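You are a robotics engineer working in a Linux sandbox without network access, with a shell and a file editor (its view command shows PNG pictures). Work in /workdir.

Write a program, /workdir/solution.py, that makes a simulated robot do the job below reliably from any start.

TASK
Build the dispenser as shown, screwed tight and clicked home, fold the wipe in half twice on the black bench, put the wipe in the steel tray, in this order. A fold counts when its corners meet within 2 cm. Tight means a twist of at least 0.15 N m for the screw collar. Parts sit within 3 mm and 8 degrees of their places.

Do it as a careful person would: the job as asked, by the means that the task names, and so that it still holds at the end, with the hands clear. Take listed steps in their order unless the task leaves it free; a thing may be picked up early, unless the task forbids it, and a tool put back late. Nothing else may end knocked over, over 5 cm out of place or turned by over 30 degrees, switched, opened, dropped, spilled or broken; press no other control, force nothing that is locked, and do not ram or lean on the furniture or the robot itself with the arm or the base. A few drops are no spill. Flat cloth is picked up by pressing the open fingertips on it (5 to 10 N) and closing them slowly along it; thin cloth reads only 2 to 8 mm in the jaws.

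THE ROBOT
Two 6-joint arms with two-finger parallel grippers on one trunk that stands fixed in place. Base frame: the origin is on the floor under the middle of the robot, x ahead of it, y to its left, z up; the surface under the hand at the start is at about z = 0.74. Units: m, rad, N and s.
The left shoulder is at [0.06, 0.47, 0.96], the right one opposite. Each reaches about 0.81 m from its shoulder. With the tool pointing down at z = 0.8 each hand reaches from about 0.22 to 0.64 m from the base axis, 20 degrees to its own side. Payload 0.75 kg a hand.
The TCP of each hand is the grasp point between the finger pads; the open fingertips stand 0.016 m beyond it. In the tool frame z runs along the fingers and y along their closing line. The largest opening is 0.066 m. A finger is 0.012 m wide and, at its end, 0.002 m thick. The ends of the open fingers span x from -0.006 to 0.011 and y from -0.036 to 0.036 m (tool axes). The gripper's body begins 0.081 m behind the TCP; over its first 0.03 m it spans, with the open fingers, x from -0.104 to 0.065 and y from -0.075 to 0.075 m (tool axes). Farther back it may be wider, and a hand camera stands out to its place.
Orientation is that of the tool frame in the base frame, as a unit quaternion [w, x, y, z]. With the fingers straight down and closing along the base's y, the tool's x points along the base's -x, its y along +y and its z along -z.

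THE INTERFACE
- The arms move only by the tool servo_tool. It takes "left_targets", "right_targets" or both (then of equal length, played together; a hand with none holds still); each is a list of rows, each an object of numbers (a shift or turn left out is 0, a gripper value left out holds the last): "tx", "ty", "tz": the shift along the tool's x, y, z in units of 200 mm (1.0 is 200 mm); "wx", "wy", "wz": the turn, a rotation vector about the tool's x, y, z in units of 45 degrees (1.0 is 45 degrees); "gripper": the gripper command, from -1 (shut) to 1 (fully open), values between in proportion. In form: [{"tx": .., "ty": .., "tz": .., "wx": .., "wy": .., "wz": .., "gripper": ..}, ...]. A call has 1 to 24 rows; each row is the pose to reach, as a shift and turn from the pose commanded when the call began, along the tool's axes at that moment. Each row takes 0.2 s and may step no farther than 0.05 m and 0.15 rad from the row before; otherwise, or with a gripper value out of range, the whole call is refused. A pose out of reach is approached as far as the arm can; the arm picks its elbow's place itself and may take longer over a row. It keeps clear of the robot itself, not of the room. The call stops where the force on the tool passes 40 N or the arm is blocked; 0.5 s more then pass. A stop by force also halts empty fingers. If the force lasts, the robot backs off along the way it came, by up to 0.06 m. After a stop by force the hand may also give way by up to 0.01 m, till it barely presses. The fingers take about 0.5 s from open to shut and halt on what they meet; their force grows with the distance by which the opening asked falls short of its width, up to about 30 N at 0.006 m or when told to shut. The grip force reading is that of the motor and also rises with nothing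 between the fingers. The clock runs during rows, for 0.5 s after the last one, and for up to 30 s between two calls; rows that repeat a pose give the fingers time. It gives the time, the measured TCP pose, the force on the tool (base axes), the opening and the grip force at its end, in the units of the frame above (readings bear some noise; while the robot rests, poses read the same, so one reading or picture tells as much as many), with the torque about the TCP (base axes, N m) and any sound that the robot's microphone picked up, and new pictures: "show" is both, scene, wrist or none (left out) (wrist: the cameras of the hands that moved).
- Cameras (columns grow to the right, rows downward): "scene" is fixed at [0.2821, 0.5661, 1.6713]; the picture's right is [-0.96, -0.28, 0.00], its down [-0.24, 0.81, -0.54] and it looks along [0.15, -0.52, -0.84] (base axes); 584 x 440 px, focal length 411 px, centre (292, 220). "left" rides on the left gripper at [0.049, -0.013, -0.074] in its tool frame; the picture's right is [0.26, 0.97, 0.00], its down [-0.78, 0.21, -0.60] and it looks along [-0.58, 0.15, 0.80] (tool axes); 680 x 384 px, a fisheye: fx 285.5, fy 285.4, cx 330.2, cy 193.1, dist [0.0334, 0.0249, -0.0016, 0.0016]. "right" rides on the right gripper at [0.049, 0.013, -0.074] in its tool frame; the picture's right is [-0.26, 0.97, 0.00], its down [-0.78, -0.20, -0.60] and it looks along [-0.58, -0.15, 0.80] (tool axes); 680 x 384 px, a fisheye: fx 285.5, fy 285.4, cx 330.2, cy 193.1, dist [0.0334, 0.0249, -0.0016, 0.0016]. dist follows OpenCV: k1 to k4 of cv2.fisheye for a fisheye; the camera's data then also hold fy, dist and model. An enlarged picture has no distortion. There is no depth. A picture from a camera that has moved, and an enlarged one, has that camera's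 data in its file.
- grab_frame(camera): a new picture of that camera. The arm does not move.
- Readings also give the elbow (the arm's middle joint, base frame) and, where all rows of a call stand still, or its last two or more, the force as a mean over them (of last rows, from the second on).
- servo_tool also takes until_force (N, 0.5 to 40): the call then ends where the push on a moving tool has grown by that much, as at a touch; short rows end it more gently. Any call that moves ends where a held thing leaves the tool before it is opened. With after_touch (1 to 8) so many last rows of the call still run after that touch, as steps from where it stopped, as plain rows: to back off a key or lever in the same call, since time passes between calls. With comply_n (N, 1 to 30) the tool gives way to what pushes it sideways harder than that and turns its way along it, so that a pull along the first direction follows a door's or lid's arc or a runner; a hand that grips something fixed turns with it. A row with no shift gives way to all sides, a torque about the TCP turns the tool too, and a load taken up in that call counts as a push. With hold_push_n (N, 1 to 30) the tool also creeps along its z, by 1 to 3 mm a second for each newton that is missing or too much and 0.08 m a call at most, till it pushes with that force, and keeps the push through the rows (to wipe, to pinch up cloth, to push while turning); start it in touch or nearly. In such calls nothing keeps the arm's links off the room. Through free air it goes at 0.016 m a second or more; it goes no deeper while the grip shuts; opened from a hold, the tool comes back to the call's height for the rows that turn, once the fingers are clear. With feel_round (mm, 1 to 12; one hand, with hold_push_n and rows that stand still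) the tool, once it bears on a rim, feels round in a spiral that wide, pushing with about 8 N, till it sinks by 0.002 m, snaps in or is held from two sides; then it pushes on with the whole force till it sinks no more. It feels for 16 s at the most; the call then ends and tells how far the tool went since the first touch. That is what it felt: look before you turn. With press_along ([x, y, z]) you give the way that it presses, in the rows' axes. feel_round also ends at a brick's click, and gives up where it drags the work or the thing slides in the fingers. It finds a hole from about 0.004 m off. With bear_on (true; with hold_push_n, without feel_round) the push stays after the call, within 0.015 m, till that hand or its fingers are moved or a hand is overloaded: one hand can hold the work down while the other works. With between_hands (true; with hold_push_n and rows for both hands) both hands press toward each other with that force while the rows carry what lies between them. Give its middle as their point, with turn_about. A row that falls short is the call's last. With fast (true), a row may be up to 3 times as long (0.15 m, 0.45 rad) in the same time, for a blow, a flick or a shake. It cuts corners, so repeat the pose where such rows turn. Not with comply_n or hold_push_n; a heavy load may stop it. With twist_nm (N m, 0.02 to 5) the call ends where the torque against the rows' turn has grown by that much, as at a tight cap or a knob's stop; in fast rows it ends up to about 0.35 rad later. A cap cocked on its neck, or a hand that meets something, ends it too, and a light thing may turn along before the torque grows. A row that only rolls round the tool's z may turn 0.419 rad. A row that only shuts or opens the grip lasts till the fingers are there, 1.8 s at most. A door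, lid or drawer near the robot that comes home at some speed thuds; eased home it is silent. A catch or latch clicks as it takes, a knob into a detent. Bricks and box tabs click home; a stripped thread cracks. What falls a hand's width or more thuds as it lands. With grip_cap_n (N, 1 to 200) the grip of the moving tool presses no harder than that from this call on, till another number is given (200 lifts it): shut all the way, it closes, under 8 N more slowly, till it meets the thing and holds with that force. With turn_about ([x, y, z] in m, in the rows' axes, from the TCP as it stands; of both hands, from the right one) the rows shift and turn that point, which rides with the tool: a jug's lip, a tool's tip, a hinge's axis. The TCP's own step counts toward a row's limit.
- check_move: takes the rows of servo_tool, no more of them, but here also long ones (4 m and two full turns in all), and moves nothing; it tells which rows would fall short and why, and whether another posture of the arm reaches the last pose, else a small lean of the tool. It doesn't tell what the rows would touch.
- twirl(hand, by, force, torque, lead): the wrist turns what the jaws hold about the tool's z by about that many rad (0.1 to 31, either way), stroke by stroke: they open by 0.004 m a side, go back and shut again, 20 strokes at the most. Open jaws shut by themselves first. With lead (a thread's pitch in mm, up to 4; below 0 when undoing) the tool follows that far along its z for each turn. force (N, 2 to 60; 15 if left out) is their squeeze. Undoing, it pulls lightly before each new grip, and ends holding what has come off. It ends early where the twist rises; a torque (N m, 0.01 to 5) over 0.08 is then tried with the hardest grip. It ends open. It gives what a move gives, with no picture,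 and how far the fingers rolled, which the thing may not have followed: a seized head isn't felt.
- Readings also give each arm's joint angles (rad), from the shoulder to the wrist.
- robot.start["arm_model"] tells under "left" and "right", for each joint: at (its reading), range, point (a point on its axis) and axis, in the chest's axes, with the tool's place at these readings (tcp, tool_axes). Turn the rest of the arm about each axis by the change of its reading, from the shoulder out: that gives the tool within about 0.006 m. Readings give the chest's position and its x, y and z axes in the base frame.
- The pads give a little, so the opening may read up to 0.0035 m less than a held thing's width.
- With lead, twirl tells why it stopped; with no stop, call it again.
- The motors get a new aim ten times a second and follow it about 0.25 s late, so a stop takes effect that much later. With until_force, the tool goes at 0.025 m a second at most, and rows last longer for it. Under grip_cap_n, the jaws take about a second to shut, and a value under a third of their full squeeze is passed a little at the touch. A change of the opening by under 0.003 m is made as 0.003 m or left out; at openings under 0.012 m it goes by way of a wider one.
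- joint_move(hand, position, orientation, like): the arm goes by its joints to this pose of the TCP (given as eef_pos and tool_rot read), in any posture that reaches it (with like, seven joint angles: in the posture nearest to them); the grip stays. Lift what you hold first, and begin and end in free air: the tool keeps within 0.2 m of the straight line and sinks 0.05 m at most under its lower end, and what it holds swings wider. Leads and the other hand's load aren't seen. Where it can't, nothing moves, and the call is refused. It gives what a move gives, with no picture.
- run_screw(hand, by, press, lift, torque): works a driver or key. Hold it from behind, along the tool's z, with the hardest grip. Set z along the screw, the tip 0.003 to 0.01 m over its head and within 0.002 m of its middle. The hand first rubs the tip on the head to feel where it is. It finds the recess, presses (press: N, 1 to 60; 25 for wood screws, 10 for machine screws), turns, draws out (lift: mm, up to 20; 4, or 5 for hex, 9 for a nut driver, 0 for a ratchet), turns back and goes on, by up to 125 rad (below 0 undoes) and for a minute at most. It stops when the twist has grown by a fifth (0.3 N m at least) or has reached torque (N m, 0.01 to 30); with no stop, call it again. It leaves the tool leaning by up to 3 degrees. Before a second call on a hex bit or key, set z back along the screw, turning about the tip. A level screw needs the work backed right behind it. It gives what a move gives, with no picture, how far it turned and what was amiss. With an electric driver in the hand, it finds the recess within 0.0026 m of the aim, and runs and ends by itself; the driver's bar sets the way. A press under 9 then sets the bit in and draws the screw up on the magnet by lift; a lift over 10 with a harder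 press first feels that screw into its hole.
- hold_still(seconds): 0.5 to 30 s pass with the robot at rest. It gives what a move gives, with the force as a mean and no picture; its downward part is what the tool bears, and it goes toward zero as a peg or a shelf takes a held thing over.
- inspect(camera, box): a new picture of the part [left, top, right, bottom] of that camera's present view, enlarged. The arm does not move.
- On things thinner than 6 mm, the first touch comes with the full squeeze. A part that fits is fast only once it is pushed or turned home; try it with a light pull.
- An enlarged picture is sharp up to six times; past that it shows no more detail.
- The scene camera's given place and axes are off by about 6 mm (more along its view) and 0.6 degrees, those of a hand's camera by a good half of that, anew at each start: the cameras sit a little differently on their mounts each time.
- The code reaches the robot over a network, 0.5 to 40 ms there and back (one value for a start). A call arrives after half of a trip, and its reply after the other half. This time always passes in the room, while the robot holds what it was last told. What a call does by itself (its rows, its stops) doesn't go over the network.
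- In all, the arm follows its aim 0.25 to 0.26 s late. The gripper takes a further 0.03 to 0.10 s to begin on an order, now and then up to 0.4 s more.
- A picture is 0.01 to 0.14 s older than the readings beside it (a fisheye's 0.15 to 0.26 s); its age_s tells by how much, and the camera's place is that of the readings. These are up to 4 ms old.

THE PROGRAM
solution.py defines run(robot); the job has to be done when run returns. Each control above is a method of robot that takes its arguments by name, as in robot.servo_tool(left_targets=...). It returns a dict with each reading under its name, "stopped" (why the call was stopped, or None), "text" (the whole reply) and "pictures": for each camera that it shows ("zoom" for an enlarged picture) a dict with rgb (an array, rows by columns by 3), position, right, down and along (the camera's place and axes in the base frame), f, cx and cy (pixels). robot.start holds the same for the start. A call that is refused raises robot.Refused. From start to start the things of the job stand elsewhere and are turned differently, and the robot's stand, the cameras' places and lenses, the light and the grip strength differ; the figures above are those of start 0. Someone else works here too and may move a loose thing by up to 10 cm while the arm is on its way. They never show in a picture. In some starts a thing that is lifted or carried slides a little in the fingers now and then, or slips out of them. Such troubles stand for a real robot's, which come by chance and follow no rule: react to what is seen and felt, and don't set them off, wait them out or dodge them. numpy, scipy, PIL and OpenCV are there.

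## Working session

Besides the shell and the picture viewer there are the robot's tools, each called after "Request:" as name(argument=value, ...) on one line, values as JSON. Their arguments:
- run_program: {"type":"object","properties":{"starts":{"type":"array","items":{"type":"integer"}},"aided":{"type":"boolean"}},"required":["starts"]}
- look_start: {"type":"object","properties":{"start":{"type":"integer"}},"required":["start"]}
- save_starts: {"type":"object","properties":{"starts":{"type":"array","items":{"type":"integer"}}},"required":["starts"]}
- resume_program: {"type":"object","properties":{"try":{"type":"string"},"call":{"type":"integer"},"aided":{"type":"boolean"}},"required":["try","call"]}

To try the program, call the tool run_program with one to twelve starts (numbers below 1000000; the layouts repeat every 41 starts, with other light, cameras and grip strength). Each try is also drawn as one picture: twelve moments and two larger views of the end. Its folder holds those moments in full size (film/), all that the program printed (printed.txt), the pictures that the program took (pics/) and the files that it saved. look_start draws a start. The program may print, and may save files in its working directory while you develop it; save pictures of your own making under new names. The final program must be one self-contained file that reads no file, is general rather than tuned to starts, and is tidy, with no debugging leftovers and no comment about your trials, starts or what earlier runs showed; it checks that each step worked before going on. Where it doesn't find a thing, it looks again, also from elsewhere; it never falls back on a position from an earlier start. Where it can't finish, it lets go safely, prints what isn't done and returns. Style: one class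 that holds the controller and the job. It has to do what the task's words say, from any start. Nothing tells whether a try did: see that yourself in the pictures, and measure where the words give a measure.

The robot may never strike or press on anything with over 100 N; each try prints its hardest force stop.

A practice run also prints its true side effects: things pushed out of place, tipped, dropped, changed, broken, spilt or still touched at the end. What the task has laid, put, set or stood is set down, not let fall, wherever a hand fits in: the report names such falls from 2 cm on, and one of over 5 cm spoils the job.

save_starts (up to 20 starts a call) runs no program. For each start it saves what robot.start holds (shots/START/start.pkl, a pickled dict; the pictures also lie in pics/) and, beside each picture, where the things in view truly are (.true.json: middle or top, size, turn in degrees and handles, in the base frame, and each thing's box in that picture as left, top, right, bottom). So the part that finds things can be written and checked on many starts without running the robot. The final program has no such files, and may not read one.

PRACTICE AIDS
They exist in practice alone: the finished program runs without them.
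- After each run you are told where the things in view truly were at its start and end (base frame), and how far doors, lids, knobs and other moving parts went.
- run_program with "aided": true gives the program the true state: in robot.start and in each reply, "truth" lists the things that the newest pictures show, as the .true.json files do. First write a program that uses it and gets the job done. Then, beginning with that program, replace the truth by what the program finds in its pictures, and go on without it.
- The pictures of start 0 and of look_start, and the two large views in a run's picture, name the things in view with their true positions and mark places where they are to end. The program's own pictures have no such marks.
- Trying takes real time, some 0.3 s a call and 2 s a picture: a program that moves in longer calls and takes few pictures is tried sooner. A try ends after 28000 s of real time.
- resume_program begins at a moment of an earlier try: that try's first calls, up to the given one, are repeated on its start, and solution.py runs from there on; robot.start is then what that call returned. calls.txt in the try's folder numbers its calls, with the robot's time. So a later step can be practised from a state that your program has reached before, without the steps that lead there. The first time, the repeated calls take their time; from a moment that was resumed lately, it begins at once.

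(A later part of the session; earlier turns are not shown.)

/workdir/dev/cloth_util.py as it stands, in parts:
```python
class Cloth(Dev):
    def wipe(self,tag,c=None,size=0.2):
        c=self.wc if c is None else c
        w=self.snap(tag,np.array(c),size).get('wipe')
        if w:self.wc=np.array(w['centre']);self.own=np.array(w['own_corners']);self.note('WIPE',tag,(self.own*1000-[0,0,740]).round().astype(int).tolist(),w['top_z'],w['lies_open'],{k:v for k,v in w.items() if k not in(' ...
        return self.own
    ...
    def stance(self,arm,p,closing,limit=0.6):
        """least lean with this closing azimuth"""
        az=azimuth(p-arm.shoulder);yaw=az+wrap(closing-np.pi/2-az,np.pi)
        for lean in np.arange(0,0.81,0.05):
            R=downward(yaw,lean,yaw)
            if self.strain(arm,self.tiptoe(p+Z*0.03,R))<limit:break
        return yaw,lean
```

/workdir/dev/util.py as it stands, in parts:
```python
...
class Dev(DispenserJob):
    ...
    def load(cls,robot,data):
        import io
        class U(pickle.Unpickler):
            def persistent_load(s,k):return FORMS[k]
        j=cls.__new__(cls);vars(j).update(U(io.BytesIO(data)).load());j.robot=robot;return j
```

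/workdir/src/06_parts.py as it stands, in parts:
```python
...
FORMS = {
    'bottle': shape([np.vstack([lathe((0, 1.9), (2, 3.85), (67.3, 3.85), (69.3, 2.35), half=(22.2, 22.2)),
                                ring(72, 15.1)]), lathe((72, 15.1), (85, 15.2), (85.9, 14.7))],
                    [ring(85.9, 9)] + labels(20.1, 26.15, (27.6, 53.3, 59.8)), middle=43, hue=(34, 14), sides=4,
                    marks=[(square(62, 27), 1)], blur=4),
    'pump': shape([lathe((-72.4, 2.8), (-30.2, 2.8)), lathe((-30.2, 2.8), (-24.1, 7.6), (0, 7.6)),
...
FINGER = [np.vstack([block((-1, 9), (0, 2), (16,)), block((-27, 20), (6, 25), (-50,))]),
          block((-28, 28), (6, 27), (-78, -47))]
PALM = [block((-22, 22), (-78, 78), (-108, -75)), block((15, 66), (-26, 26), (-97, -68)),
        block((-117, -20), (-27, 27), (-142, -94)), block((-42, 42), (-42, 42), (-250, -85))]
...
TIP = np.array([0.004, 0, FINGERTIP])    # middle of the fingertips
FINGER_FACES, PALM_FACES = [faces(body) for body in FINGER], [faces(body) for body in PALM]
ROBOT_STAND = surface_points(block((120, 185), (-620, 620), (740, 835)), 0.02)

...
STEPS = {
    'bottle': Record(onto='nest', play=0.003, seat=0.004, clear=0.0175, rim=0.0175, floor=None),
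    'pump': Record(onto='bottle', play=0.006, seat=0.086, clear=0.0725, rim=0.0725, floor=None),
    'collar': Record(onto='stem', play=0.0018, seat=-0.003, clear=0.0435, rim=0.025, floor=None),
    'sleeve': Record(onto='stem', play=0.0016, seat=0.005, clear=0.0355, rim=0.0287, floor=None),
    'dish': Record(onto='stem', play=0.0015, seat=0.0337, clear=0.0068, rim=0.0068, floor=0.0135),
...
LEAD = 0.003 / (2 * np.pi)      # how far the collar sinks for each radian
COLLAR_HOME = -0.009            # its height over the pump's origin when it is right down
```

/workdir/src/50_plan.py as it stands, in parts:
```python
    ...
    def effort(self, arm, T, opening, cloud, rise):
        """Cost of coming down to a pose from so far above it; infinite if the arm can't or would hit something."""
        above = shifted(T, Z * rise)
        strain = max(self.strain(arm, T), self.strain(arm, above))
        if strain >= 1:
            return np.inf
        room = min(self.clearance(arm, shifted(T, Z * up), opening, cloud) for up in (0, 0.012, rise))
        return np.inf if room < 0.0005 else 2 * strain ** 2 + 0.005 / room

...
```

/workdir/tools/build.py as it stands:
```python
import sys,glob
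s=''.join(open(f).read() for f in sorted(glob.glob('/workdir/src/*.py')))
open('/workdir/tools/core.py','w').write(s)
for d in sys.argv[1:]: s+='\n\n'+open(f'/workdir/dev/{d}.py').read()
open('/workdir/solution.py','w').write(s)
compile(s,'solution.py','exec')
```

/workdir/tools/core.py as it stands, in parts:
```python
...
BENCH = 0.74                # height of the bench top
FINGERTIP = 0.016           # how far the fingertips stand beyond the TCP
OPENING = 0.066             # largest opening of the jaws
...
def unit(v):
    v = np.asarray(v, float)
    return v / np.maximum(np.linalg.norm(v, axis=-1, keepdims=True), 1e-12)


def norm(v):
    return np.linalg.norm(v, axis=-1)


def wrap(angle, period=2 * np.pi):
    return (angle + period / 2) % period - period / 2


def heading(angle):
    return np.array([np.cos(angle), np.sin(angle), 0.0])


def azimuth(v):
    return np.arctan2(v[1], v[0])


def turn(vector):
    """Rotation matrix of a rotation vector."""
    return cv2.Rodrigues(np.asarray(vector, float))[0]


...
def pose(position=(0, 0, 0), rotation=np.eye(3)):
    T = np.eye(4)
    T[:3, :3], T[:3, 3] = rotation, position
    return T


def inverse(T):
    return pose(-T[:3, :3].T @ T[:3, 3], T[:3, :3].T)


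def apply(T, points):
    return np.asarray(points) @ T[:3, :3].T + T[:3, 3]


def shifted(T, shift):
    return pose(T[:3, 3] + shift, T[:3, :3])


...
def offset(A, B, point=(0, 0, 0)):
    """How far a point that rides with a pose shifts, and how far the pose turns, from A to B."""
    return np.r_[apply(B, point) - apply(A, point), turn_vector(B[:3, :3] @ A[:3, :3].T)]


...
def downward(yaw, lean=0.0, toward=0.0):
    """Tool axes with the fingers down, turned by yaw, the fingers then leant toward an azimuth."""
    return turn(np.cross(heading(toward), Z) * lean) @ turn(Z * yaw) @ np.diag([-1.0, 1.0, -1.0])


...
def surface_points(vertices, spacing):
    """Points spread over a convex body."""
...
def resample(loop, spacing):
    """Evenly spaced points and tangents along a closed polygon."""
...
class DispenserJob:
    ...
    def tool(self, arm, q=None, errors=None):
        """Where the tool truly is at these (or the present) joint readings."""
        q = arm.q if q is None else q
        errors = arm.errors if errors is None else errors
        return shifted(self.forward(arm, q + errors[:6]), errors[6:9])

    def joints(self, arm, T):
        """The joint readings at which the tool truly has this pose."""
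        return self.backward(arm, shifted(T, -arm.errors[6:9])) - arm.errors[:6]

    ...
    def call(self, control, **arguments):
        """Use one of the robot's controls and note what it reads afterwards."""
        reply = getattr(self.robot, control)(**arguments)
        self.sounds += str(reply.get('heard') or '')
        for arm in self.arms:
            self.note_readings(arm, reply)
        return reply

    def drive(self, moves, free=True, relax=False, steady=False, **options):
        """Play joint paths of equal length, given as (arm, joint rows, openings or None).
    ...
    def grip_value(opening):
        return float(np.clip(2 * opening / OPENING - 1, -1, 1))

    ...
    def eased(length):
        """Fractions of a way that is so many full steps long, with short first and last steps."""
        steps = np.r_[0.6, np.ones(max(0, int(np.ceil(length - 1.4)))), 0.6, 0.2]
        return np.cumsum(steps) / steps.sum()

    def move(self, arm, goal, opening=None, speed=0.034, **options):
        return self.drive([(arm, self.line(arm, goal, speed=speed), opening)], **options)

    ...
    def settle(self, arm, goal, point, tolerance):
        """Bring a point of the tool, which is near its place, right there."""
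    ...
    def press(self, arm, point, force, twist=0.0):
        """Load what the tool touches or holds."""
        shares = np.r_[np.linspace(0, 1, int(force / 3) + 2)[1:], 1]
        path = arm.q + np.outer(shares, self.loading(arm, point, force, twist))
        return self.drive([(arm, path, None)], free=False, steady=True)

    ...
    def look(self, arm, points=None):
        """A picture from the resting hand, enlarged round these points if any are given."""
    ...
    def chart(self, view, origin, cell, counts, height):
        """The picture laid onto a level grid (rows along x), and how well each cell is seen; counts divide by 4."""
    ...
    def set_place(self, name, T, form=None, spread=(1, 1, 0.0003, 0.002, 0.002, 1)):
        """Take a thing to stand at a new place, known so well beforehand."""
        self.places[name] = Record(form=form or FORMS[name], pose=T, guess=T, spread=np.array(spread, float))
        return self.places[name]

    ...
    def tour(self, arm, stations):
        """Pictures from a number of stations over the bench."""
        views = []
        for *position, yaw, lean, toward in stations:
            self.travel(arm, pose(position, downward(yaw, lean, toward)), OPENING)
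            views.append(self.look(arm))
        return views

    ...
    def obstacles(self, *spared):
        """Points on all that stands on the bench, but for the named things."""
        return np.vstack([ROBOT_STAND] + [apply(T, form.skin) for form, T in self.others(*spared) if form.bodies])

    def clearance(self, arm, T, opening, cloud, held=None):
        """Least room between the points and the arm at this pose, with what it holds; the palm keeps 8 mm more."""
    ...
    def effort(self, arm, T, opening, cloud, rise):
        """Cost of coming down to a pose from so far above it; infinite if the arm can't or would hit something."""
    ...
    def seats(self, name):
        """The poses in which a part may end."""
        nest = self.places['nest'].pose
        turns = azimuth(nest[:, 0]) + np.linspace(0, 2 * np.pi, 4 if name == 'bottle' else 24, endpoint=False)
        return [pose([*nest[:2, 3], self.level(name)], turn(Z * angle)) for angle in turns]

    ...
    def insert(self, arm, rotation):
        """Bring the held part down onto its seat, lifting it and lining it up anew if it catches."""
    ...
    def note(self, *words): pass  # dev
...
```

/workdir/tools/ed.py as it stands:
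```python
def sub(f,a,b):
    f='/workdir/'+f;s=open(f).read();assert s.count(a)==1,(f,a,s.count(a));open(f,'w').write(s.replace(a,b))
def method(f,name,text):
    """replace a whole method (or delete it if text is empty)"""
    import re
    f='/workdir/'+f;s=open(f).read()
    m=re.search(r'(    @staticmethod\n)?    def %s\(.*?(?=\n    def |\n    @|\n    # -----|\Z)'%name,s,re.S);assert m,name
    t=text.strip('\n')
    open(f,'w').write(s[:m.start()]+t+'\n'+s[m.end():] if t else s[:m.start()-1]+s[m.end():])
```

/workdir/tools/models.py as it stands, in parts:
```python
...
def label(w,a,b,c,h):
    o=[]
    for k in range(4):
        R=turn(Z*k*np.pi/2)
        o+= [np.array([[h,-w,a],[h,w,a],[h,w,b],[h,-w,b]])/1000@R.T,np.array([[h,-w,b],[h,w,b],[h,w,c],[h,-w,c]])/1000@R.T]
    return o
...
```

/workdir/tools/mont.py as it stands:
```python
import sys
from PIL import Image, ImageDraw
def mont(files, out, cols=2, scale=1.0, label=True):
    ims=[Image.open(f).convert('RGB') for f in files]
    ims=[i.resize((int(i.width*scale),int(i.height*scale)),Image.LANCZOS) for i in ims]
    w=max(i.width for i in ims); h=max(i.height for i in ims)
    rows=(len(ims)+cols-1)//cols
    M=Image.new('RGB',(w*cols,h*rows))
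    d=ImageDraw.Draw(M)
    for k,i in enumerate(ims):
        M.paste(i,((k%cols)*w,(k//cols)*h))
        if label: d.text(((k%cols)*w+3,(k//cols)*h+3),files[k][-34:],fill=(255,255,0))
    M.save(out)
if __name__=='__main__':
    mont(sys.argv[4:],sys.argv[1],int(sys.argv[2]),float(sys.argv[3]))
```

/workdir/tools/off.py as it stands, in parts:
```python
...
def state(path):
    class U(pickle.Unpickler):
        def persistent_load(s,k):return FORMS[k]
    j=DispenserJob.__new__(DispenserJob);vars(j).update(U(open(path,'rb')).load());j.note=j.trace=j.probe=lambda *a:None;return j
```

View /workdir/tmp/m.jpg

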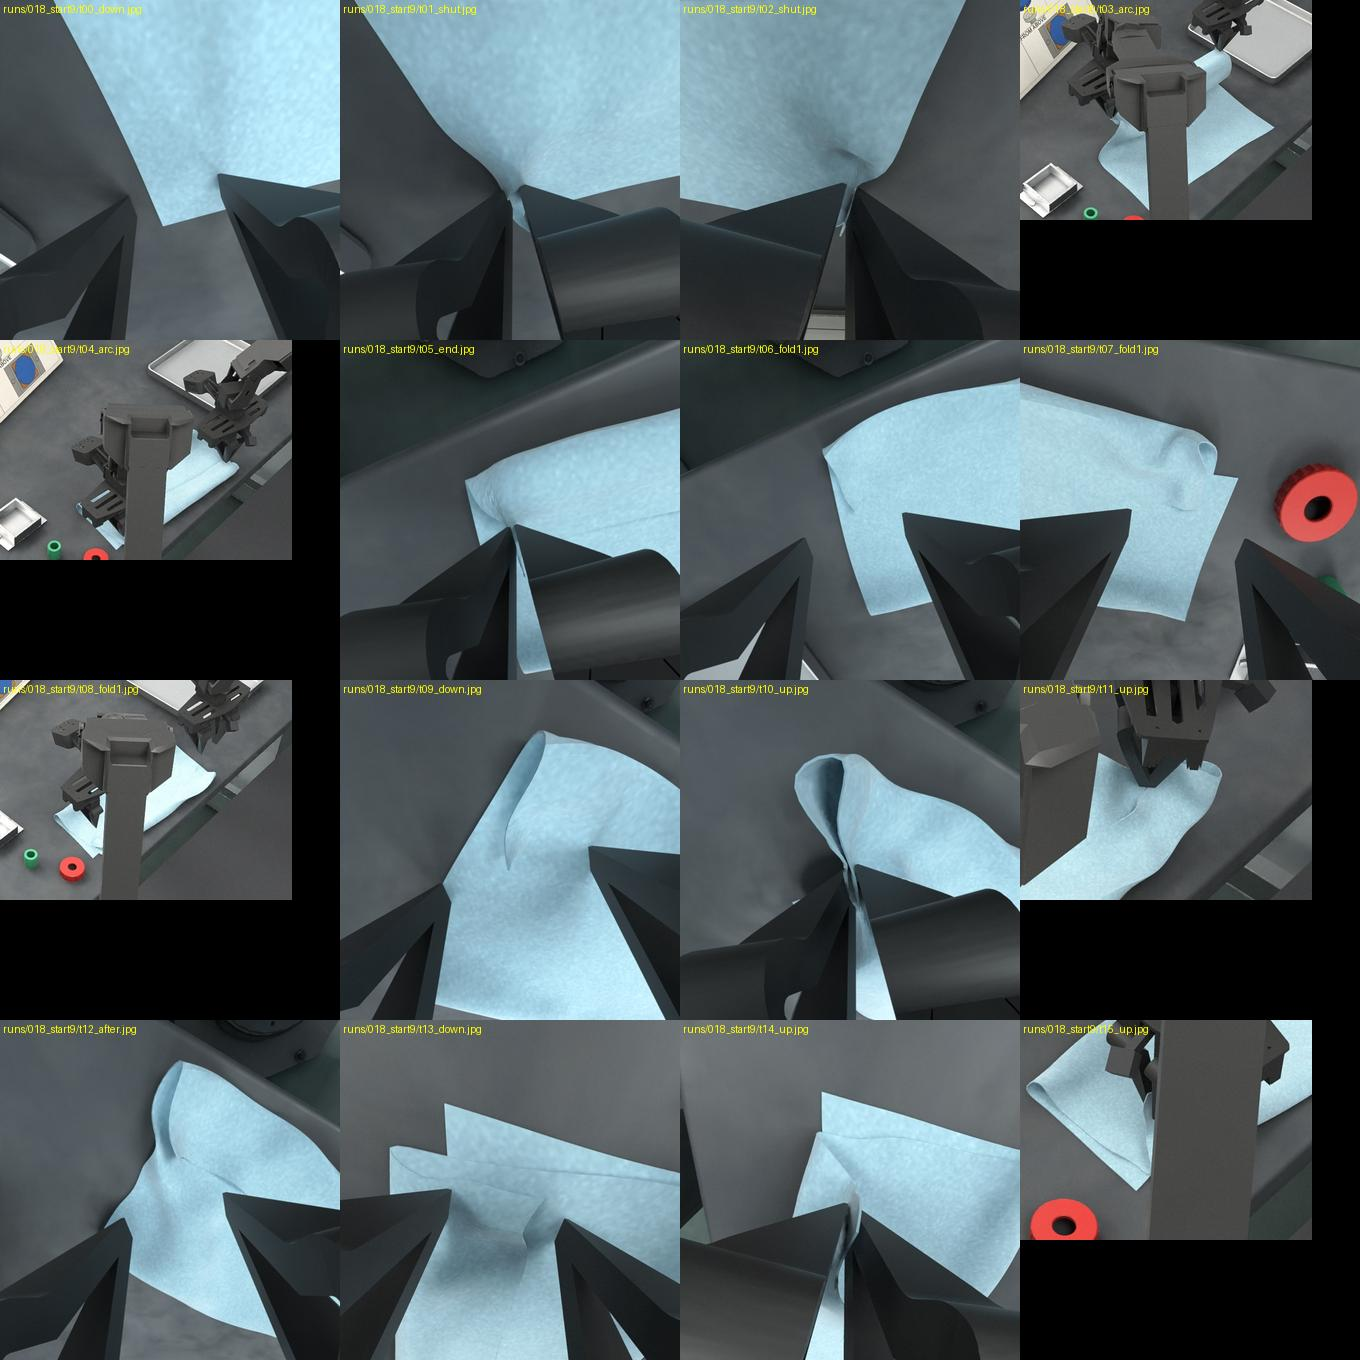

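```bash
cd /workdir && for s in 8 12; do echo == $s; sed -n '/TEST/,$p' runs/018_start$s/log.txt | grep -E 'TEST|WIDTH|WIPE up|touch' | grep -v '{}' | cut -c1-110; done; python tools/mont.py tmp/m.jpg 6 0.36 runs/018_start12/t0[0-2]*.jpg runs/018_start12/t0[347]*.jpg runs/018_start8/t0[0-2]*.jpg runs/018_start8/t0[356]*.jpg runs/018_start4/t0[0-2]*.jpg runs/018_start7/t0[0-2]*.jpg runs/018_start7/t0[4-8]*.jpg
```

```text
== 8
71 131s TEST right 0.0140 0.0140 45 0.0600 0 7 lean 0.0000
76 140s touch right [-0.6 -1.6 -1.7] [-0.8 -1.8 -2.5] roll -0.0036 [ 2.1  4.3 10.8]
79 152s WIDTH 0.0034 0.0034
80 152s WIPE up ((213 127 1) (259 -152 45) (256 -156 46) (472 19 1)) 0.7990 0.5300 #10
86 159s TEST left 0.0080 0.0180 0 0.0400 0.0200 7 lean 0.0000
92 168s touch left [0.4 0.7 0.8] [0.1 0.8 0.6] roll 0.0191 [ 4.6 -7.6 12.9]
95 177s WIDTH 0.0015 0.0006
96 177s WIPE up ((228 136 1) (251 -154 1) (255 -161 3) (478 16 1)) 0.7590 0.5600 #14
103 186s TEST right 0.0080 0.1000 0 0.0400 0.0000 7 lean 0.0000
107 194s touch right [ 0.3  0.7 -0.3] [-0.7 -0.5 -2.2] roll 0.0026 [1.3 4.  4.9]
108 195s touch right [-0.7 -0.5 -2.2] [-0.7 -0.5 -2.2] roll 0.0026 [1.6 3.1 4.3]
111 199s WIDTH 0.0000 0.0000
112 199s WIPE up ((211 132 1) (241 -166 1) (246 -173 4) (464 11 1)) 0.7590 0.5700 #18
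119 209s TEST left 0.0300 0.1000 0 0.0400 0 7 lean 0.1000
123 218s touch left [-0.9  0.6 -0.5] [-0.5  1.1 -0.7] roll 0.0014 [  7.9 -12.2  10.4]
126 224s WIDTH 0.0015 0.0015
127 224s WIPE up ((227 136 1) (251 -158 1) (256 -165 5) (440 -12 1)) 0.7840 0.5300 #22
133 232s TEST right 0.0180 0.0180 -45 0.0400 0 7 lean 0.0000
138 244s touch right [1.8 1.6 0.8] [ 0.7  0.4 -1.3] roll -0.0014 [0.5 1.2 8.9]
139 245s touch right [ 0.7  0.4 -1.3] [ 0.5 -0.2 -1.4] roll 0.0004 [ 0.1 -1.3  9. ]
142 255s WIDTH 0.0031 0.0015
143 255s WIPE up ((225 132 1) (247 -156 1) (271 -161 18) (464 -6 1)) 0.7870 0.5500 #26
150 266s TEST left 0.0120 0.0120 45 0.0450 0 7 lean 0.0000
155 275s touch left [ 2.4 -2.   1.6] [ 2.5 -2.1  0.1] roll -0.0018 [ 2.8 -3.5  8.9]
156 276s touch left [ 2.5 -2.1  0.1] [ 2.6 -2.3  0.1] roll -0.0037 [ 2.6 -3.  10.9]
159 287s WIDTH 0.0015 0.0015
160 287s WIPE up ((239 151 1) (252 -138 1) (262 -165 2) (461 28 1)) 0.7830 0.5000 #30
== 12
72 136s TEST right 0.0080 0.0180 0 0.0400 0.0200 7 lean 0.0000
84 154s touch right [2.3 1.5 3.1] [1.8 1.2 3. ] roll -0.0288 [-2.8 -3.7 11.4]
87 158s WIDTH 0.0000 0.0000
88 158s WIPE up ((193 165 1) (293 -121 1) (506 8 1) (267 166 17)) 0.7690 0.6300 #10
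94 167s TEST right 0.0300 0.1000 0 0.0400 0 7 lean 0.4500
105 186s touch right [1.9 3.3 3.5] [1.1 1.5 3.4] roll -0.0174 [-1.5  0.7 12.7]
108 197s WIDTH 0.0000 0.0000
109 197s WIPE up ((210 160 1) (314 -125 1) (524 1 1) (284 160 1)) 0.7610 0.6300 #14
115 206s TEST left 0.0180 0.0180 -45 0.0400 0 7 lean 0.0000
121 216s touch left [0.3 0.3 2. ] [0.1 0.2 1.9] roll 0.0045 [ 2.3 -3.3 12. ]
124 225s WIDTH 0.0022 0.0018
125 225s WIPE up ((188 173 1) (283 -106 1) (493 16 1) (259 181 40)) 0.7900 0.6200 #18
132 236s TEST right 0.0120 0.0120 45 0.0450 0 7 lean 0.0000
136 244s touch right [1.5 1.2 2.8] [1.5 1.  2.7] roll -0.0006 [ 5.4  8.  12.1]
139 255s WIDTH 0.0017 0.0017
140 255s WIPE up ((194 154 1) (313 -124 1) (490 -14 1) (263 162 9)) 0.7840 0.5700 #22
```

View /workdir/tmp/m.jpg

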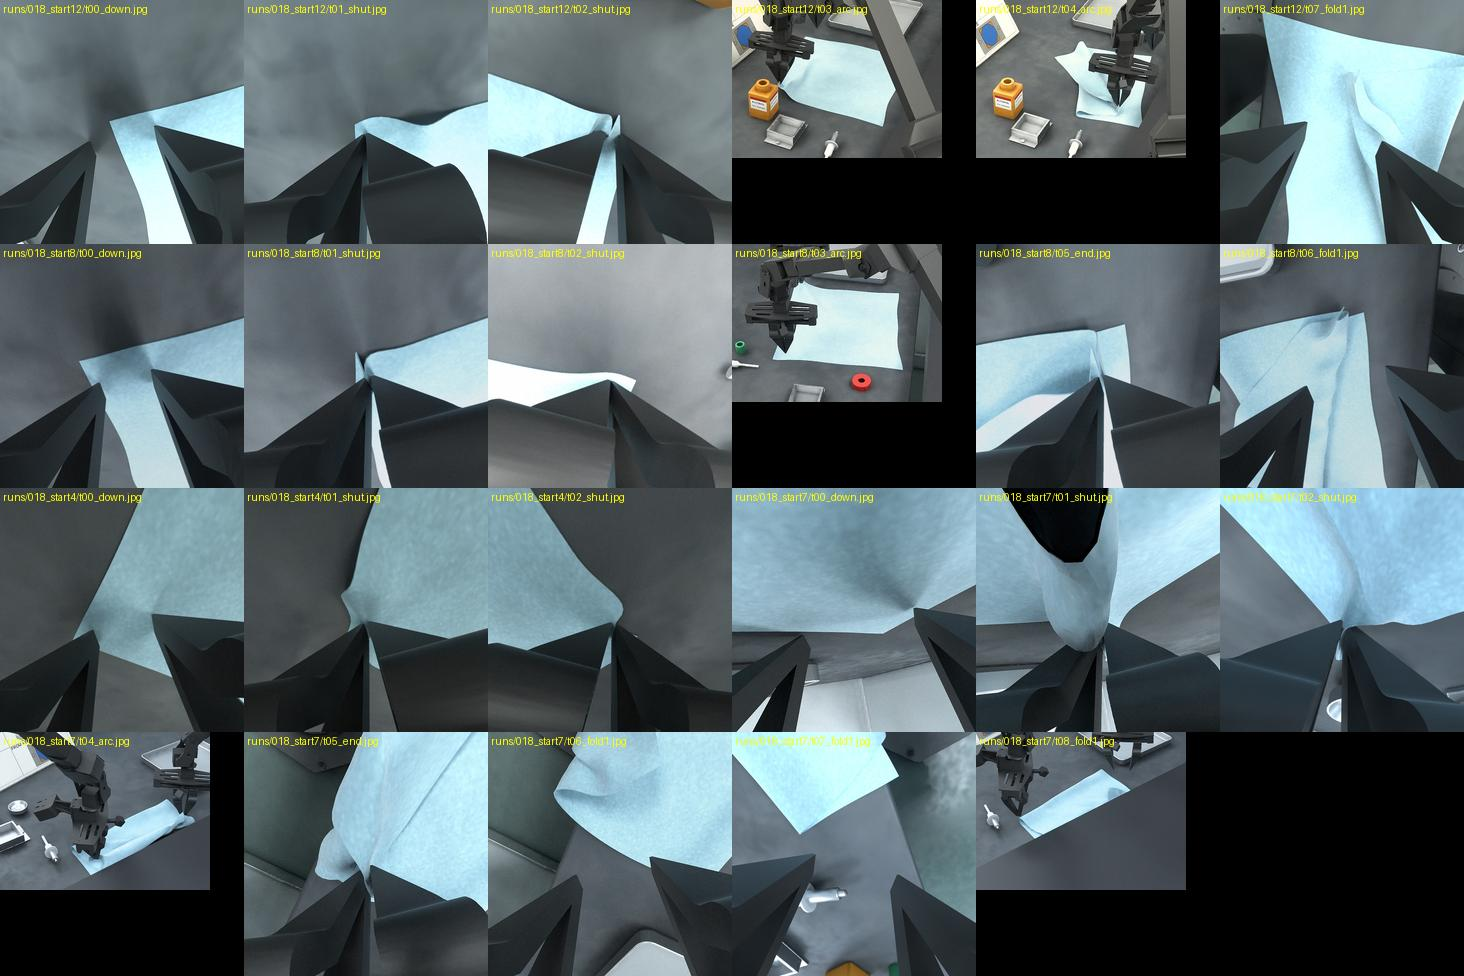

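```bash
cd /workdir && export OMP_NUM_THREADS=1 OPENBLAS_NUM_THREADS=1
python - <<'E'
import sys,glob,re;sys.path.insert(0,'tools')
from off import *
import json
for d in sorted(glob.glob('runs/01[378]_*')):
    j=state(d+'/state_survey.pkl');s=int(d.split('start')[1])%41
    T={}
    for f in glob.glob(f'shots/{s}/pics/*.true.json'):
        t=json.load(open(f));t=t if isinstance(t,list) else t['things']
        T.update({x['name']:x for x in t})
    b=np.array(T['black bench'].get('top',T['black bench'].get('centre')))
    n=j.places['nest'].pose;own=np.array(T['wipe']['own_corners']);c=np.array([j.places[f'corner {i}'].pose[:3,3] for i in range(4)])
    print(d[5:],(n[:3,3]-b)[:2].round(3),round(np.degrees(wrap(azimuth(n[:,0]),np.pi)),1),(j.places['tray'].pose[:3,3]-b)[:2].round(3),[ (1000*(c[norm(c-o).argmin()]-o)[:2]).round().tolist() for o in own])
print(j.left.lengths,j.left.limits)
E
```

```text
013_start1 [-0.132  0.24 ] -0.4 [-0.141 -0.34 ] [[3.0, -6.0], [3.0, -4.0], [1.0, -6.0], [4.0, -6.0]]
013_start11 [-0.129  0.245] -0.4 [-0.136 -0.337] [[8.0, -3.0], [6.0, -1.0], [6.0, -3.0], [8.0, -2.0]]
013_start13 [-0.14   0.242] 0.1 [-0.147 -0.337] [[-2.0, -3.0], [-4.0, -2.0], [-5.0, -3.0], [-4.0, -4.0]]
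013_start14 [-0.139  0.251] 0.7 [-0.136 -0.329] [[-1.0, 4.0], [2.0, 5.0], [3.0, 8.0], [-1.0, 9.0]]
013_start16 [-0.134  0.241] -0.3 [-0.144 -0.34 ] [[2.0, -4.0], [-1.0, -4.0], [-1.0, -7.0], [2.0, -6.0]]
013_start19 [-0.134  0.246] 0.2 [-0.139 -0.334] [[4.0, -0.0], [4.0, -0.0], [3.0, 0.0], [3.0, -0.0]]
013_start43 [-0.133  0.242] -0.3 [-0.141 -0.338] [[3.0, -3.0], [2.0, -2.0], [2.0, -4.0], [3.0, -4.0]]
013_start47 [-0.134  0.242] -0.2 [-0.142 -0.337] [[2.0, -4.0], [0.0, -2.0], [1.0, -4.0], [1.0, -4.0]]
013_start5 [-0.137  0.243] 0.1 [-0.141 -0.335] [[0.0, -4.0], [1.0, -2.0], [0.0, -2.0], [0.0, -2.0]]
013_start51 [-0.135  0.248] 0.5 [-0.138 -0.333] [[4.0, 2.0], [4.0, 0.0], [5.0, 0.0], [3.0, 3.0]]
013_start53 [-0.142  0.248] 0.4 [-0.144 -0.333] [[-4.0, 0.0], [-3.0, 1.0], [-2.0, 2.0], [-4.0, 3.0]]
013_start8 [-0.137  0.242] -0.4 [-0.146 -0.338] [[2.0, -1.0], [-3.0, -2.0], [-4.0, -4.0], [-0.0, -4.0]]
017_start1 [-0.132  0.239] -0.5 [-0.141 -0.34 ] [[3.0, -6.0], [3.0, -4.0], [1.0, -6.0], [3.0, -7.0]]
017_start13 [-0.14   0.242] 0.1 [-0.147 -0.336] [[-3.0, -3.0], [-5.0, -2.0], [-5.0, -3.0], [-4.0, -3.0]]
017_start19 [-0.134  0.246] 0.1 [-0.139 -0.334] [[4.0, -0.0], [4.0, -0.0], [3.0, 0.0], [3.0, -0.0]]
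017_start47 [-0.134  0.242] -0.3 [-0.142 -0.337] [[2.0, -4.0], [1.0, -2.0], [1.0, -3.0], [1.0, -4.0]]
017_start5 [-0.137  0.243] 0.2 [-0.141 -0.335] [[0.0, -4.0], [1.0, -1.0], [0.0, -2.0], [0.0, -2.0]]
017_start51 [-0.135  0.248] 0.4 [-0.138 -0.334] [[3.0, 2.0], [4.0, 0.0], [5.0, 0.0], [3.0, 3.0]]
018_start12 [-0.142  0.248] 0.4 [-0.144 -0.334] [[-4.0, 0.0], [-3.0, 1.0], [-2.0, 2.0], [-4.0, 3.0]]
018_start18 [-0.138  0.246] 0.2 [-0.141 -0.335] [[0.0, 0.0], [1.0, -0.0], [1.0, 1.0], [-0.0, 1.0]]
018_start4 [-0.133  0.242] -0.2 [-0.141 -0.339] [[3.0, -4.0], [1.0, -3.0], [2.0, -5.0], [3.0, -5.0]]
018_start7 [-0.125  0.245] 0.1 [-0.131 -0.336] [[13.0, -0.0], [12.0, -1.0], [11.0, -2.0], [13.0, -1.0]]
018_start8 [-0.137  0.242] -0.3 [-0.146 -0.337] [[1.0, -1.0], [-3.0, -2.0], [-4.0, -4.0], [-0.0, -5.0]]
018_start9 [-0.135  0.247] -0.0 [-0.141 -0.332] [[2.0, -1.0], [1.0, -1.0], [2.0, -1.0], [1.0, 1.0]]
[0.3059 0.2999 0.1997] [[-3.0543  3.0543]
 [-1.8151  1.2217]
 [ 0.0349  3.1067]
 [-3.0543  3.0543]
 [-1.8326  2.1991]
 [-3.0543  3.0543]]
```

```bash
cd /workdir && export OMP_NUM_THREADS=1 OPENBLAS_NUM_THREADS=1 && cat > src/70_wipe.py <<'E'

    # ------------------------------------------------------------------ seeing the wipe

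    def cloth(self, views, centre, reach, cell):
        """Points of the largest patch of the wipe's colour within reach of a centre, and points seen to be bare."""
        counts = np.full(2, 4 * int(reach / cell / 2))
        origin = centre[:2] - (counts - 1) * cell / 2
        votes = 0
        for view in views:
            image, weight = self.chart(view, origin, cell, counts, BENCH + 0.003)
            tint = self.tint(cv2.GaussianBlur(image, (0, 0), 0.8), FORMS['wipe'].hue)
            pale = (tint > 0.1) & (tint < 0.5) & (image[..., 1] > 0.55 * np.percentile(image[..., 1], 97))
            votes += weight * np.where(pale | ((image / view.arm.balance)[..., 1:].min(2) > 243), 1, -1)
        points = np.dstack([origin + np.moveaxis(np.indices(counts), 0, 2) * cell, np.full(counts, BENCH)])
        patches, count = ndimage.label(ndimage.binary_opening(votes > 0))
        return points[patches == np.bincount(patches.ravel(), minlength=2)[1:].argmax() + 1], points[votes < 0]

    def find_wipe(self):
        """Look down on the wipe; gives its corners, anticlockwise."""
        arm, centre = self.right, self.wipe.mean(0)
        way = azimuth(centre - arm.shoulder)
        spot = arm.shoulder + heading(way) * np.clip(norm((centre - arm.shoulder)[:2]) - 0.1, 0.3, 0.48)
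        views = self.tour(arm, [(*spot[:2], 0.97, way + 0.55 * side, 0.0, 0.0) for side in (-1, 1)])
        points, _ = self.cloth(views, centre, 0.32, 0.002)
        self.show_cloth('wipe', views, centre, 0.32, 0.002, points)  # dev
        angle = np.radians(cv2.minAreaRect(points[:, :2].astype(np.float32))[2])
        self.wipe = np.array([points[(points @ heading(angle + (i + 0.5) * np.pi / 2)).argmax()] for i in range(4)])
        return self.wipe

    def find_corner(self, arm, corner, outward):
        """Where a corner of the wipe lies as seen from the hand that is over it, or None if it isn't there."""
        view = self.look(arm)
        points, bare = self.cloth([view], corner, 0.06, 0.001)
        self.show_cloth('corner', [view], corner, 0.06, 0.001, points)  # dev
        if len(points) < 300:
            return None
        sides = [heading(azimuth(outward) + way * np.pi / 4) for way in (-1, 1)]
        near = points[points @ outward > (points @ outward).max() - 0.018] - corner
        return corner + sum(side * np.percentile(near @ side, 99) for side in sides)

    # ------------------------------------------------------------------ planning for the wipe

    @staticmethod
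    def tiptoe(point, yaw, lean):
        """The tool pose at which both fingertips stand on a level, with their middle at a point."""
        rotation = downward(yaw, lean, yaw)
        return pose(point - rotation @ TIP + Z * 0.005 * abs(np.sin(lean)), rotation)

    def stances(self, arm, point, yaws, cloud, rise=0.04, opening=OPENING, limit=0.7):
        """The ways in which the fingertips can stand at a point, cheapest first."""
        found = []
        for yaw, cost in yaws:
            for lean in np.arange(-limit, limit + 0.01, 0.1):
                T = self.tiptoe(point, yaw, lean)
                found.append(Record(arm=arm, point=point, yaw=yaw, lean=lean, pose=T,
                                    cost=cost + 2 * lean ** 2 + self.effort(arm, T, opening, cloud, rise)))
        return sorted((stance for stance in found if stance.cost < np.inf), key=lambda stance: stance.cost)

    def pinches(self, arm, corner, outward, cloud):
        yaws = [(azimuth(outward) + flip + skew, 12 * skew ** 2) for flip in (0, np.pi) for skew in (-0.25, 0, 0.25)]
        return self.stances(arm, corner - outward * BITE, yaws, cloud)

    def elbow_room(self, one, other, opening):
        """Least room between the two hands at these stances."""
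        fingers = [(FINGER_SKIN + Y * opening / 2) * [1, side, 1] for side in (1, -1)]
        skin = np.vstack([PALM_SKIN, *fingers])
        return min(self.clearance(a.arm, a.pose, opening, apply(b.pose, skin)) for a, b in ((one, other), (other, one)))

    def pair(self, lefts, rights, opening):
        """The cheapest two stances that keep clear of each other."""
        best = Record(cost=np.inf)
        for left, right in sorted(((a, b) for a in lefts for b in rights), key=lambda two: two[0].cost + two[1].cost):
            if left.cost + right.cost + 0.25 >= best.cost:
                break
            room = self.elbow_room(left, right, opening)
            if room > 0.002 and left.cost + right.cost + 0.01 / room < best.cost:
                best = Record(cost=left.cost + right.cost + 0.01 / room, stances=[left, right])
        return best

    @staticmethod
    def outwards(corners):
        return unit(unit(corners - np.roll(corners, 1, axis=0)) + unit(corners - np.roll(corners, -1, axis=0)))

    def holds(self, corners, cloud):
        """The ways in which the hands can take the wipe by the two corners of a short side, cheapest first."""
        sides = norm(np.roll(corners, -1, axis=0) - corners)
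        lefts, rights = [[self.pinches(arm, *each, cloud) for each in zip(corners, self.outwards(corners))] for arm in self.arms]
        found = []
        for i in np.flatnonzero(sides < 1.4 * sides.min()):
            for a, b in ((i, (i + 1) % 4), ((i + 1) % 4, i)):
                found.append(self.pair(lefts[a], rights[b], OPENING))
                found[-1].indices = [a, b]
                found[-1].way = azimuth(np.cross(Z, corners[(i + 1) % 4] - corners[i]))
        return sorted((hold for hold in found if hold.cost < np.inf), key=lambda hold: hold.cost)

    # ------------------------------------------------------------------ handling the wipe

    def touch_down(self, arm, goal, force=6):
        """Set the open fingertips on the bench and bear on them."""
        self.move(arm, shifted(goal, Z * 0.012), speed=0.01, relax=True)
        self.settle(arm, shifted(goal, Z * 0.012), TIP, 0.0015)
        self.move(arm, shifted(goal, -Z * 0.001), speed=0.005, free=False, steady=True)
        for _ in range(4):
            before = self.tool(arm)
            self.press(arm, TIP, force)
            self.note('touch', arm.name, offset(goal, before, TIP)[:3], offset(goal, self.tool(arm), TIP)[:3], 'roll', self.tool(arm)[2, 1], arm.force)  # dev
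            if offset(before, self.tool(arm), TIP)[2] > -0.0012:
                break

    def gather(self, arms, opening):
        """Shut the jaws slowly along the cloth."""
        rows = [{'gripper': self.grip_value(width)} for width in np.r_[np.arange(0, opening - 0.004, 0.005)[::-1], 0]]
        for _ in range(3):
            if not self.call('servo_tool', **{arm.name + '_targets': rows for arm in arms}, grip_cap_n=200)['stopped']:
                break
            rows = rows[-2:]

    def carry(self, stops, speed=0.02):
        """Move the hands together through the stops, each a list of stances."""
        paths = [[] for _ in stops[0]]
        for before, after in zip(stops, stops[1:]):
            steps = max(max(norm(b.point - a.point) / speed, abs(b.yaw - a.yaw) / 0.08, abs(b.lean - a.lean) / 0.07)
                        for a, b in zip(before, after))
            for path, a, b in zip(paths, before, after):
                path += [self.joints(a.arm, self.tiptoe(a.point + s * (b.point - a.point), a.yaw + s * (b.yaw - a.yaw),
                                                        a.lean + s * (b.lean - a.lean))) for s in self.eased(steps)]
        return self.drive([(stance.arm, np.array(path), None) for stance, path in zip(stops[0], paths)], free=False)

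    def show_cloth(self, *words): pass  # dev
E
python - <<'E'
import sys;sys.path.insert(0,'tools')
from ed import *
sub('src/06_parts.py',"ROBOT_STAND =","FINGER_SKIN, PALM_SKIN = [np.vstack([surface_points(body, 0.014) for body in bodies]) for bodies in (FINGER, PALM)]\nROBOT_STAND =")
sub('src/06_parts.py',"COLLAR_HOME = -0.009            # its height over the pump's origin when it is right down\n","COLLAR_HOME = -0.009            # its height over the pump's origin when it is right down\nBITE = 0.022                    # how far from its point a corner of the wipe is pinched\n")
E
python tools/build.py; cat > tmp/c1.py <<'E'
import sys,glob,re;sys.path.insert(0,'tools')
from off import *
def world(d,built=True):
    j=state(d+'/state_survey.pkl');j.wipe=np.array([j.places[f'corner {i}'].pose[:3,3] for i in range(4)]);j.wipe[:,2]=BENCH
    if built:
        for name in STEPS:j.set_place(name,j.seats(name)[0])
    return j
def show(h):return '%.1f way%4.0f '%(h.cost,np.degrees(h.way))+' '.join('%s(%.2f,%.2f) y%4.0f l%.1f'%(s.arm.name[0],*s.point[:2],np.degrees(wrap(s.yaw)),s.lean) for s in h.stances)
if __name__=='__main__':
  for d in ['runs/013_start1','runs/013_start13','runs/013_start47','runs/013_start53','runs/013_start5','runs/013_start8']:
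    j=world(d);t=time.time();cloud=j.obstacles();print(d)
    for h in j.holds(j.wipe,cloud):print('   ',show(h))
    n=j.places['nest'].pose[:3,3];x=n[0]-0.207+0.05;y=min(0,n[1]-0.27)
    c=np.array([[x,y-.15,.74],[x+.15,y-.15,.74],[x+.15,y+.15,.74],[x,y+.15,.74]])
    for h in j.holds(c,cloud):print('  2',show(h))
    print(time.time()-t)
E
python tmp/c1.py
```

```text
runs/013_start1
    0.6 way  -3 l(0.30,0.10) y -48 l-0.0 r(0.29,-0.17) y  42 l-0.0
  2 7.0 way -90 l(0.33,0.10) y -45 l0.7 r(0.45,0.10) y  59 l0.7
2.1566100120544434
runs/013_start13
    0.6 way   3 l(0.37,0.00) y -43 l0.2 r(0.39,-0.27) y  47 l-0.0
  2 6.5 way -90 l(0.42,0.01) y -31 l0.7 r(0.54,0.01) y  59 l0.7
1.4941127300262451
runs/013_start47
    1.5 way  -2 l(0.42,-0.05) y -47 l0.5 r(0.42,-0.32) y  43 l-0.0
  2 4.0 way -90 l(0.38,-0.04) y 135 l-0.5 r(0.50,-0.04) y  45 l0.2
2.1553101539611816
runs/013_start53
    2.2 way-174 l(0.49,0.17) y  51 l-0.0 r(0.52,-0.10) y 141 l-0.2
    4.1 way   6 l(0.22,0.14) y -25 l-0.5 r(0.25,-0.13) y  36 l-0.4
    4.8 way  95 l(0.25,-0.13) y  51 l-0.5 r(0.52,-0.10) y -39 l0.2
  2 5.4 way -90 l(0.39,0.13) y-135 l0.6 r(0.27,0.13) y -59 l-0.6
  2 14.2 way  90 l(0.27,-0.13) y  59 l-0.6 r(0.39,-0.13) y 121 l0.6
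3.200988531112671
runs/013_start5
    0.7 way  -1 l(0.38,0.15) y -47 l-0.0 r(0.37,-0.12) y  43 l-0.1
  2 8.3 way  90 l(0.44,-0.13) y -59 l0.7 r(0.32,-0.13) y  31 l0.6
1.565215826034546
runs/013_start8
    2.7 way-173 l(0.50,0.17) y-129 l-0.0 r(0.53,-0.10) y 155 l-0.4
    2.8 way   6 l(0.23,0.14) y 155 l0.5 r(0.26,-0.12) y  51 l-0.4
    5.0 way  95 l(0.26,-0.12) y  51 l-0.5 r(0.53,-0.10) y -25 l0.3
  2 6.1 way -90 l(0.39,0.13) y-135 l0.6 r(0.27,0.13) y -59 l-0.6
  2 7.7 way  90 l(0.27,-0.13) y  59 l-0.6 r(0.39,-0.13) y 121 l0.6
3.5575969219207764
```

```bash
cd /workdir && export OMP_NUM_THREADS=1 OPENBLAS_NUM_THREADS=1 && python - <<'E'
import sys;sys.path.insert(0,'tools')
from ed import *
f='src/70_wipe.py'
method(f,'stances','''
    @staticmethod
    def stretch(arm, points, yaws):
        """A quick cost of the fingertips standing at these points and yaws, for each of the leans."""
        back = np.stack(np.broadcast_arrays(-np.cos(yaws)[..., None] * np.sin(LEANS),
                                            -np.sin(yaws)[..., None] * np.sin(LEANS), np.cos(LEANS)), axis=-1)
        reach = norm(points[..., None, :] + back * (arm.lengths[2] + FINGERTIP) - arm.shoulder) / arm.lengths[:2].sum()
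        return 2 * LEANS ** 2 + 2 * (np.maximum(reach - 0.92, 0) / 0.055) ** 3

    def stances(self, arm, point, yaws, cloud, opening, rise=0.0):
        """The ways in which the fingertips can stand at a point with about one of these yaws, cheapest first."""
        found = []
        for yaw, skew in ((yaw + skew, skew) for yaw in yaws for skew in (-0.22, 0, 0.22)):
            if abs(yaw - azimuth(point - arm.shoulder)) < 2.9:
                for lean in LEANS[self.stretch(arm, point, yaw) < 6]:
                    T = self.tiptoe(point, yaw, lean)
                    found.append(Record(arm=arm, point=point, yaw=yaw, lean=lean, pose=T,
                                        cost=12 * skew ** 2 + 2 * lean ** 2 + self.effort(arm, T, opening, cloud, rise)))
        return sorted((stance for stance in found if stance.cost < np.inf), key=lambda stance: stance.cost)
''')
method(f,'pinches','''
    def pinches(self, arm, corner, outward, cloud):
        way = azimuth(corner - arm.shoulder)
        yaws = way + wrap(azimuth(outward) - way + np.array([0, np.pi]))
        return self.stances(arm, corner - outward * BITE, yaws, cloud, OPENING, 0.04)
''')
method(f,'holds','''
    def holds(self, corners, cloud):
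        """The ways in which the hands can take the wipe by the two corners of a short side, cheapest first."""
        sides = norm(np.roll(corners, -1, axis=0) - corners)
        lefts, rights = [[self.pinches(arm, *each, cloud) for each in zip(corners, self.outwards(corners))] for arm in self.arms]
        found = []
        for i in np.flatnonzero(sides < 1.4 * sides.min()):
            for a, b in ((i, (i + 1) % 4), ((i + 1) % 4, i)):
                found.append(Record(**vars(self.pair(lefts[a], rights[b], OPENING)), indices=[a, b], width=sides[i],
                                    way=azimuth(np.cross(Z, corners[(i + 1) % 4] - corners[i]))))
        return sorted((hold for hold in found if hold.cost < np.inf), key=lambda hold: hold.cost)

    @staticmethod
    def edge_frame(hold):
        """The pose of the held side: between the fingertips, with x toward the rest of the wipe."""
        return pose(np.mean([stance.point for stance in hold.stances], axis=0), turn(Z * hold.way))

    def stop_at(self, hold, frame, cloud):
        """The best stances for holding the wipe's side at this pose."""
        change = frame @ inverse(self.edge_frame(hold))
        return self.pair(*[self.stances(each.arm, apply(change, each.point), [each.yaw + azimuth(change[:, 0])], cloud, 0.03)
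                           for each in hold.stances], 0.03)

    def plan_fold(self, hold, cloud, again):
        """Where to lay the held wipe down, and the stops of the hands on the way; again if it is to be folded again."""
        start = self.edge_frame(hold)
        outline = np.array([[0, 0.5, 0], [0, -0.5, 0], [0.5, -0.5, 0], [0.5, 0.5, 0]]) * [SIDE, hold.width, 0]
        spots = np.c_[np.mgrid[0.2:0.7:0.02, -0.3:0.3:0.02].reshape(2, -1).T, np.zeros(750)] + Z * BENCH
        near, options = cKDTree(cloud[:, :2]), []
        front = self.places['nest'].pose[0, 3] - NEST_SETBACK
        for change in np.radians(np.arange(-90, 91, 15)):
            R = turn(Z * (hold.way + change))
            rims = spots[:, None] + resample(outline, 0.02)[0] @ R.T
            room = np.minimum(near.query(rims[..., :2], distance_upper_bound=0.1)[0].min(1), rims[..., 0].min(1) - front - 0.015)
            free = spots[room > 0.02]
            cost = 0.03 / room[room > 0.02] + 0.3 * change ** 2
            for stance in hold.stances:
                points = free[:, None] + (FOLD_PATH + apply(inverse(start), stance.point)) @ R.T
                cost += self.stretch(stance.arm, points, stance.yaw + change).min(-1).max(-1)
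            if again:
                outwards = self.outwards(outline) @ R.T
                points, yaws = free[:, None] + outline @ R.T - outwards * BITE + Z * 0.04, azimuth(outwards.T)
                left, right = [self.stretch(arm, points, yaws).min(-1) for arm in self.arms]
                cost += 1.5 * (left + right[:, ::-1]).min(-1)
            options += [(cost[i], pose(free[i], R)) for i in np.argsort(cost)[:2]]
        best = Record(cost=np.inf)
        for guess, place in sorted(options, key=lambda option: option[0])[:10]:
            stops = [self.stop_at(hold, place @ pose(point), cloud) for point in FOLD_PATH]
            cost = 0.5 * guess + max(stop.cost for stop in stops)
            if again and cost < best.cost:
                cost += min([np.inf] + [hold.cost for hold in self.holds(apply(place, outline), cloud)])
            if cost < best.cost:
                best = Record(cost=cost, place=place, stops=[stop.stances for stop in stops], corners=apply(place, outline))
        return best
''')
sub('src/06_parts.py',"BITE = 0.022 ","""NEST_SETBACK = 0.207            # how far behind the bench's front edge the nest is bolted down
LEANS = np.arange(-7, 8) * 0.1  # the leans of the fingers that are considered for the wipe
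SIDE = 0.303                    # of the open wipe
FOLD_PATH = np.array([[-0.01, 0, 0.318], [0.065, 0, 0.253], [0.15, 0, 0.136], [0.016, 0, 0.008]])
BITE = 0.022 """)
sub('src/50_plan.py',"for up in (0, 0.012, rise))","for up in {0, min(0.012, rise), rise})")
E
python tools/build.py; cat > tmp/c2.py <<'E'
import sys;sys.path.insert(0,'tmp')
from c1 import *
def showp(p):return '%.1f at (%.2f,%.2f) way %.0f leans %s'%(p.cost,*p.place[:2,3],np.degrees(azimuth(p.place[:,0])),[[round(float(s.lean),1) for s in st] for st in p.stops]) if p.cost<np.inf else 'none'
for d in ['runs/013_start1','runs/013_start13','runs/013_start47','runs/013_start53','runs/013_start5','runs/013_start8']:
    j=world(d);t=time.time();cloud=j.obstacles();print(d)
    h=j.holds(j.wipe,cloud)[0];print('   ',show(h));p=j.plan_fold(h,cloud,True);print('   ',showp(p),time.time()-t)
    if p.cost==np.inf:continue
    h=j.holds(p.corners,cloud)[0];print('   ',show(h));p=j.plan_fold(h,cloud,False);print('   ',showp(p),time.time()-t)
E
python tmp/c2.py
```

```text
runs/013_start1
    0.6 way  -3 l(0.30,0.10) y -48 l0.0 r(0.29,-0.17) y  42 l0.0
    6.3 at (0.38,-0.08) way 27 leans [[0.3, 0.1], [0.1, 0.3], [0.0, 0.5], [0.1, 0.0]] 16.862436056137085
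    4.0 way -63 l(0.44,0.10) y -95 l0.2 r(0.33,0.05) y  -5 l0.6
    3.0 at (0.38,0.06) way -33 leans [[0.3, 0.6], [0.3, 0.6], [0.5, 0.6], [0.2, 0.6]] 24.883631229400635
runs/013_start13
    0.6 way   3 l(0.37,0.00) y -43 l0.2 r(0.39,-0.27) y  47 l0.0
    8.4 at (0.40,-0.14) way 3 leans [[0.5, 0.0], [0.5, 0.0], [0.6, 0.1], [0.3, 0.0]] 7.774044752120972
    5.6 way -87 l(0.41,-0.00) y -30 l0.7 r(0.53,0.00) y  60 l0.6
    none 10.07608675956726
runs/013_start47
    1.5 way  -2 l(0.42,-0.05) y -47 l0.5 r(0.42,-0.32) y  43 l0.0
    6.4 at (0.38,-0.16) way 13 leans [[0.6, 0.0], [0.5, 0.0], [0.5, 0.1], [0.3, 0.0]] 10.80083966255188
    4.0 way -77 l(0.36,-0.03) y -19 l0.7 r(0.48,0.00) y-109 l-0.5
    6.4 at (0.44,0.00) way -92 leans [[0.6, -0.7], [0.6, -0.5], [0.7, -0.1], [0.6, -0.5]] 12.950076580047607
runs/013_start53
    2.2 way-174 l(0.49,0.17) y  51 l0.0 r(0.52,-0.10) y 141 l-0.2
    6.1 at (0.44,0.02) way 156 leans [[0.7, 0.3], [0.0, 0.0], [0.0, 0.0], [0.1, 0.0]] 31.781603813171387
    3.1 way  66 l(0.26,-0.05) y-159 l0.1 r(0.37,-0.10) y -56 l-0.4
    2.4 at (0.30,-0.02) way 36 leans [[-0.3, -0.3], [-0.2, -0.3], [-0.1, -0.6], [0.0, -0.4]] 37.092087745666504
runs/013_start5
    0.7 way  -1 l(0.38,0.15) y -47 l0.0 r(0.37,-0.12) y  43 l-0.1
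    3.9 at (0.38,0.10) way -31 leans [[0.0, 0.4], [0.2, 0.2], [0.4, 0.1], [-0.3, 0.1]] 19.02944254875183
    1.8 way  59 l(0.32,-0.02) y  14 l0.3 r(0.43,-0.09) y -76 l-0.4
    2.3 at (0.36,-0.02) way 29 leans [[0.3, -0.4], [0.2, -0.5], [0.2, -0.6], [0.1, -0.4]] 23.07930016517639
runs/013_start8
    2.6 way-173 l(0.50,0.17) y-129 l0.0 r(0.53,-0.10) y 154 l-0.4
    6.0 at (0.46,0.04) way 127 leans [[-0.7, 0.4], [-0.3, 0.3], [-0.1, 0.3], [-0.3, 0.1]] 29.64036774635315
    2.6 way  37 l(0.27,0.07) y 172 l0.1 r(0.34,-0.03) y -86 l-0.4
    2.3 at (0.32,-0.04) way 37 leans [[-0.4, -0.3], [-0.2, -0.4], [-0.1, -0.6], [0.0, -0.4]] 34.80251145362854
```

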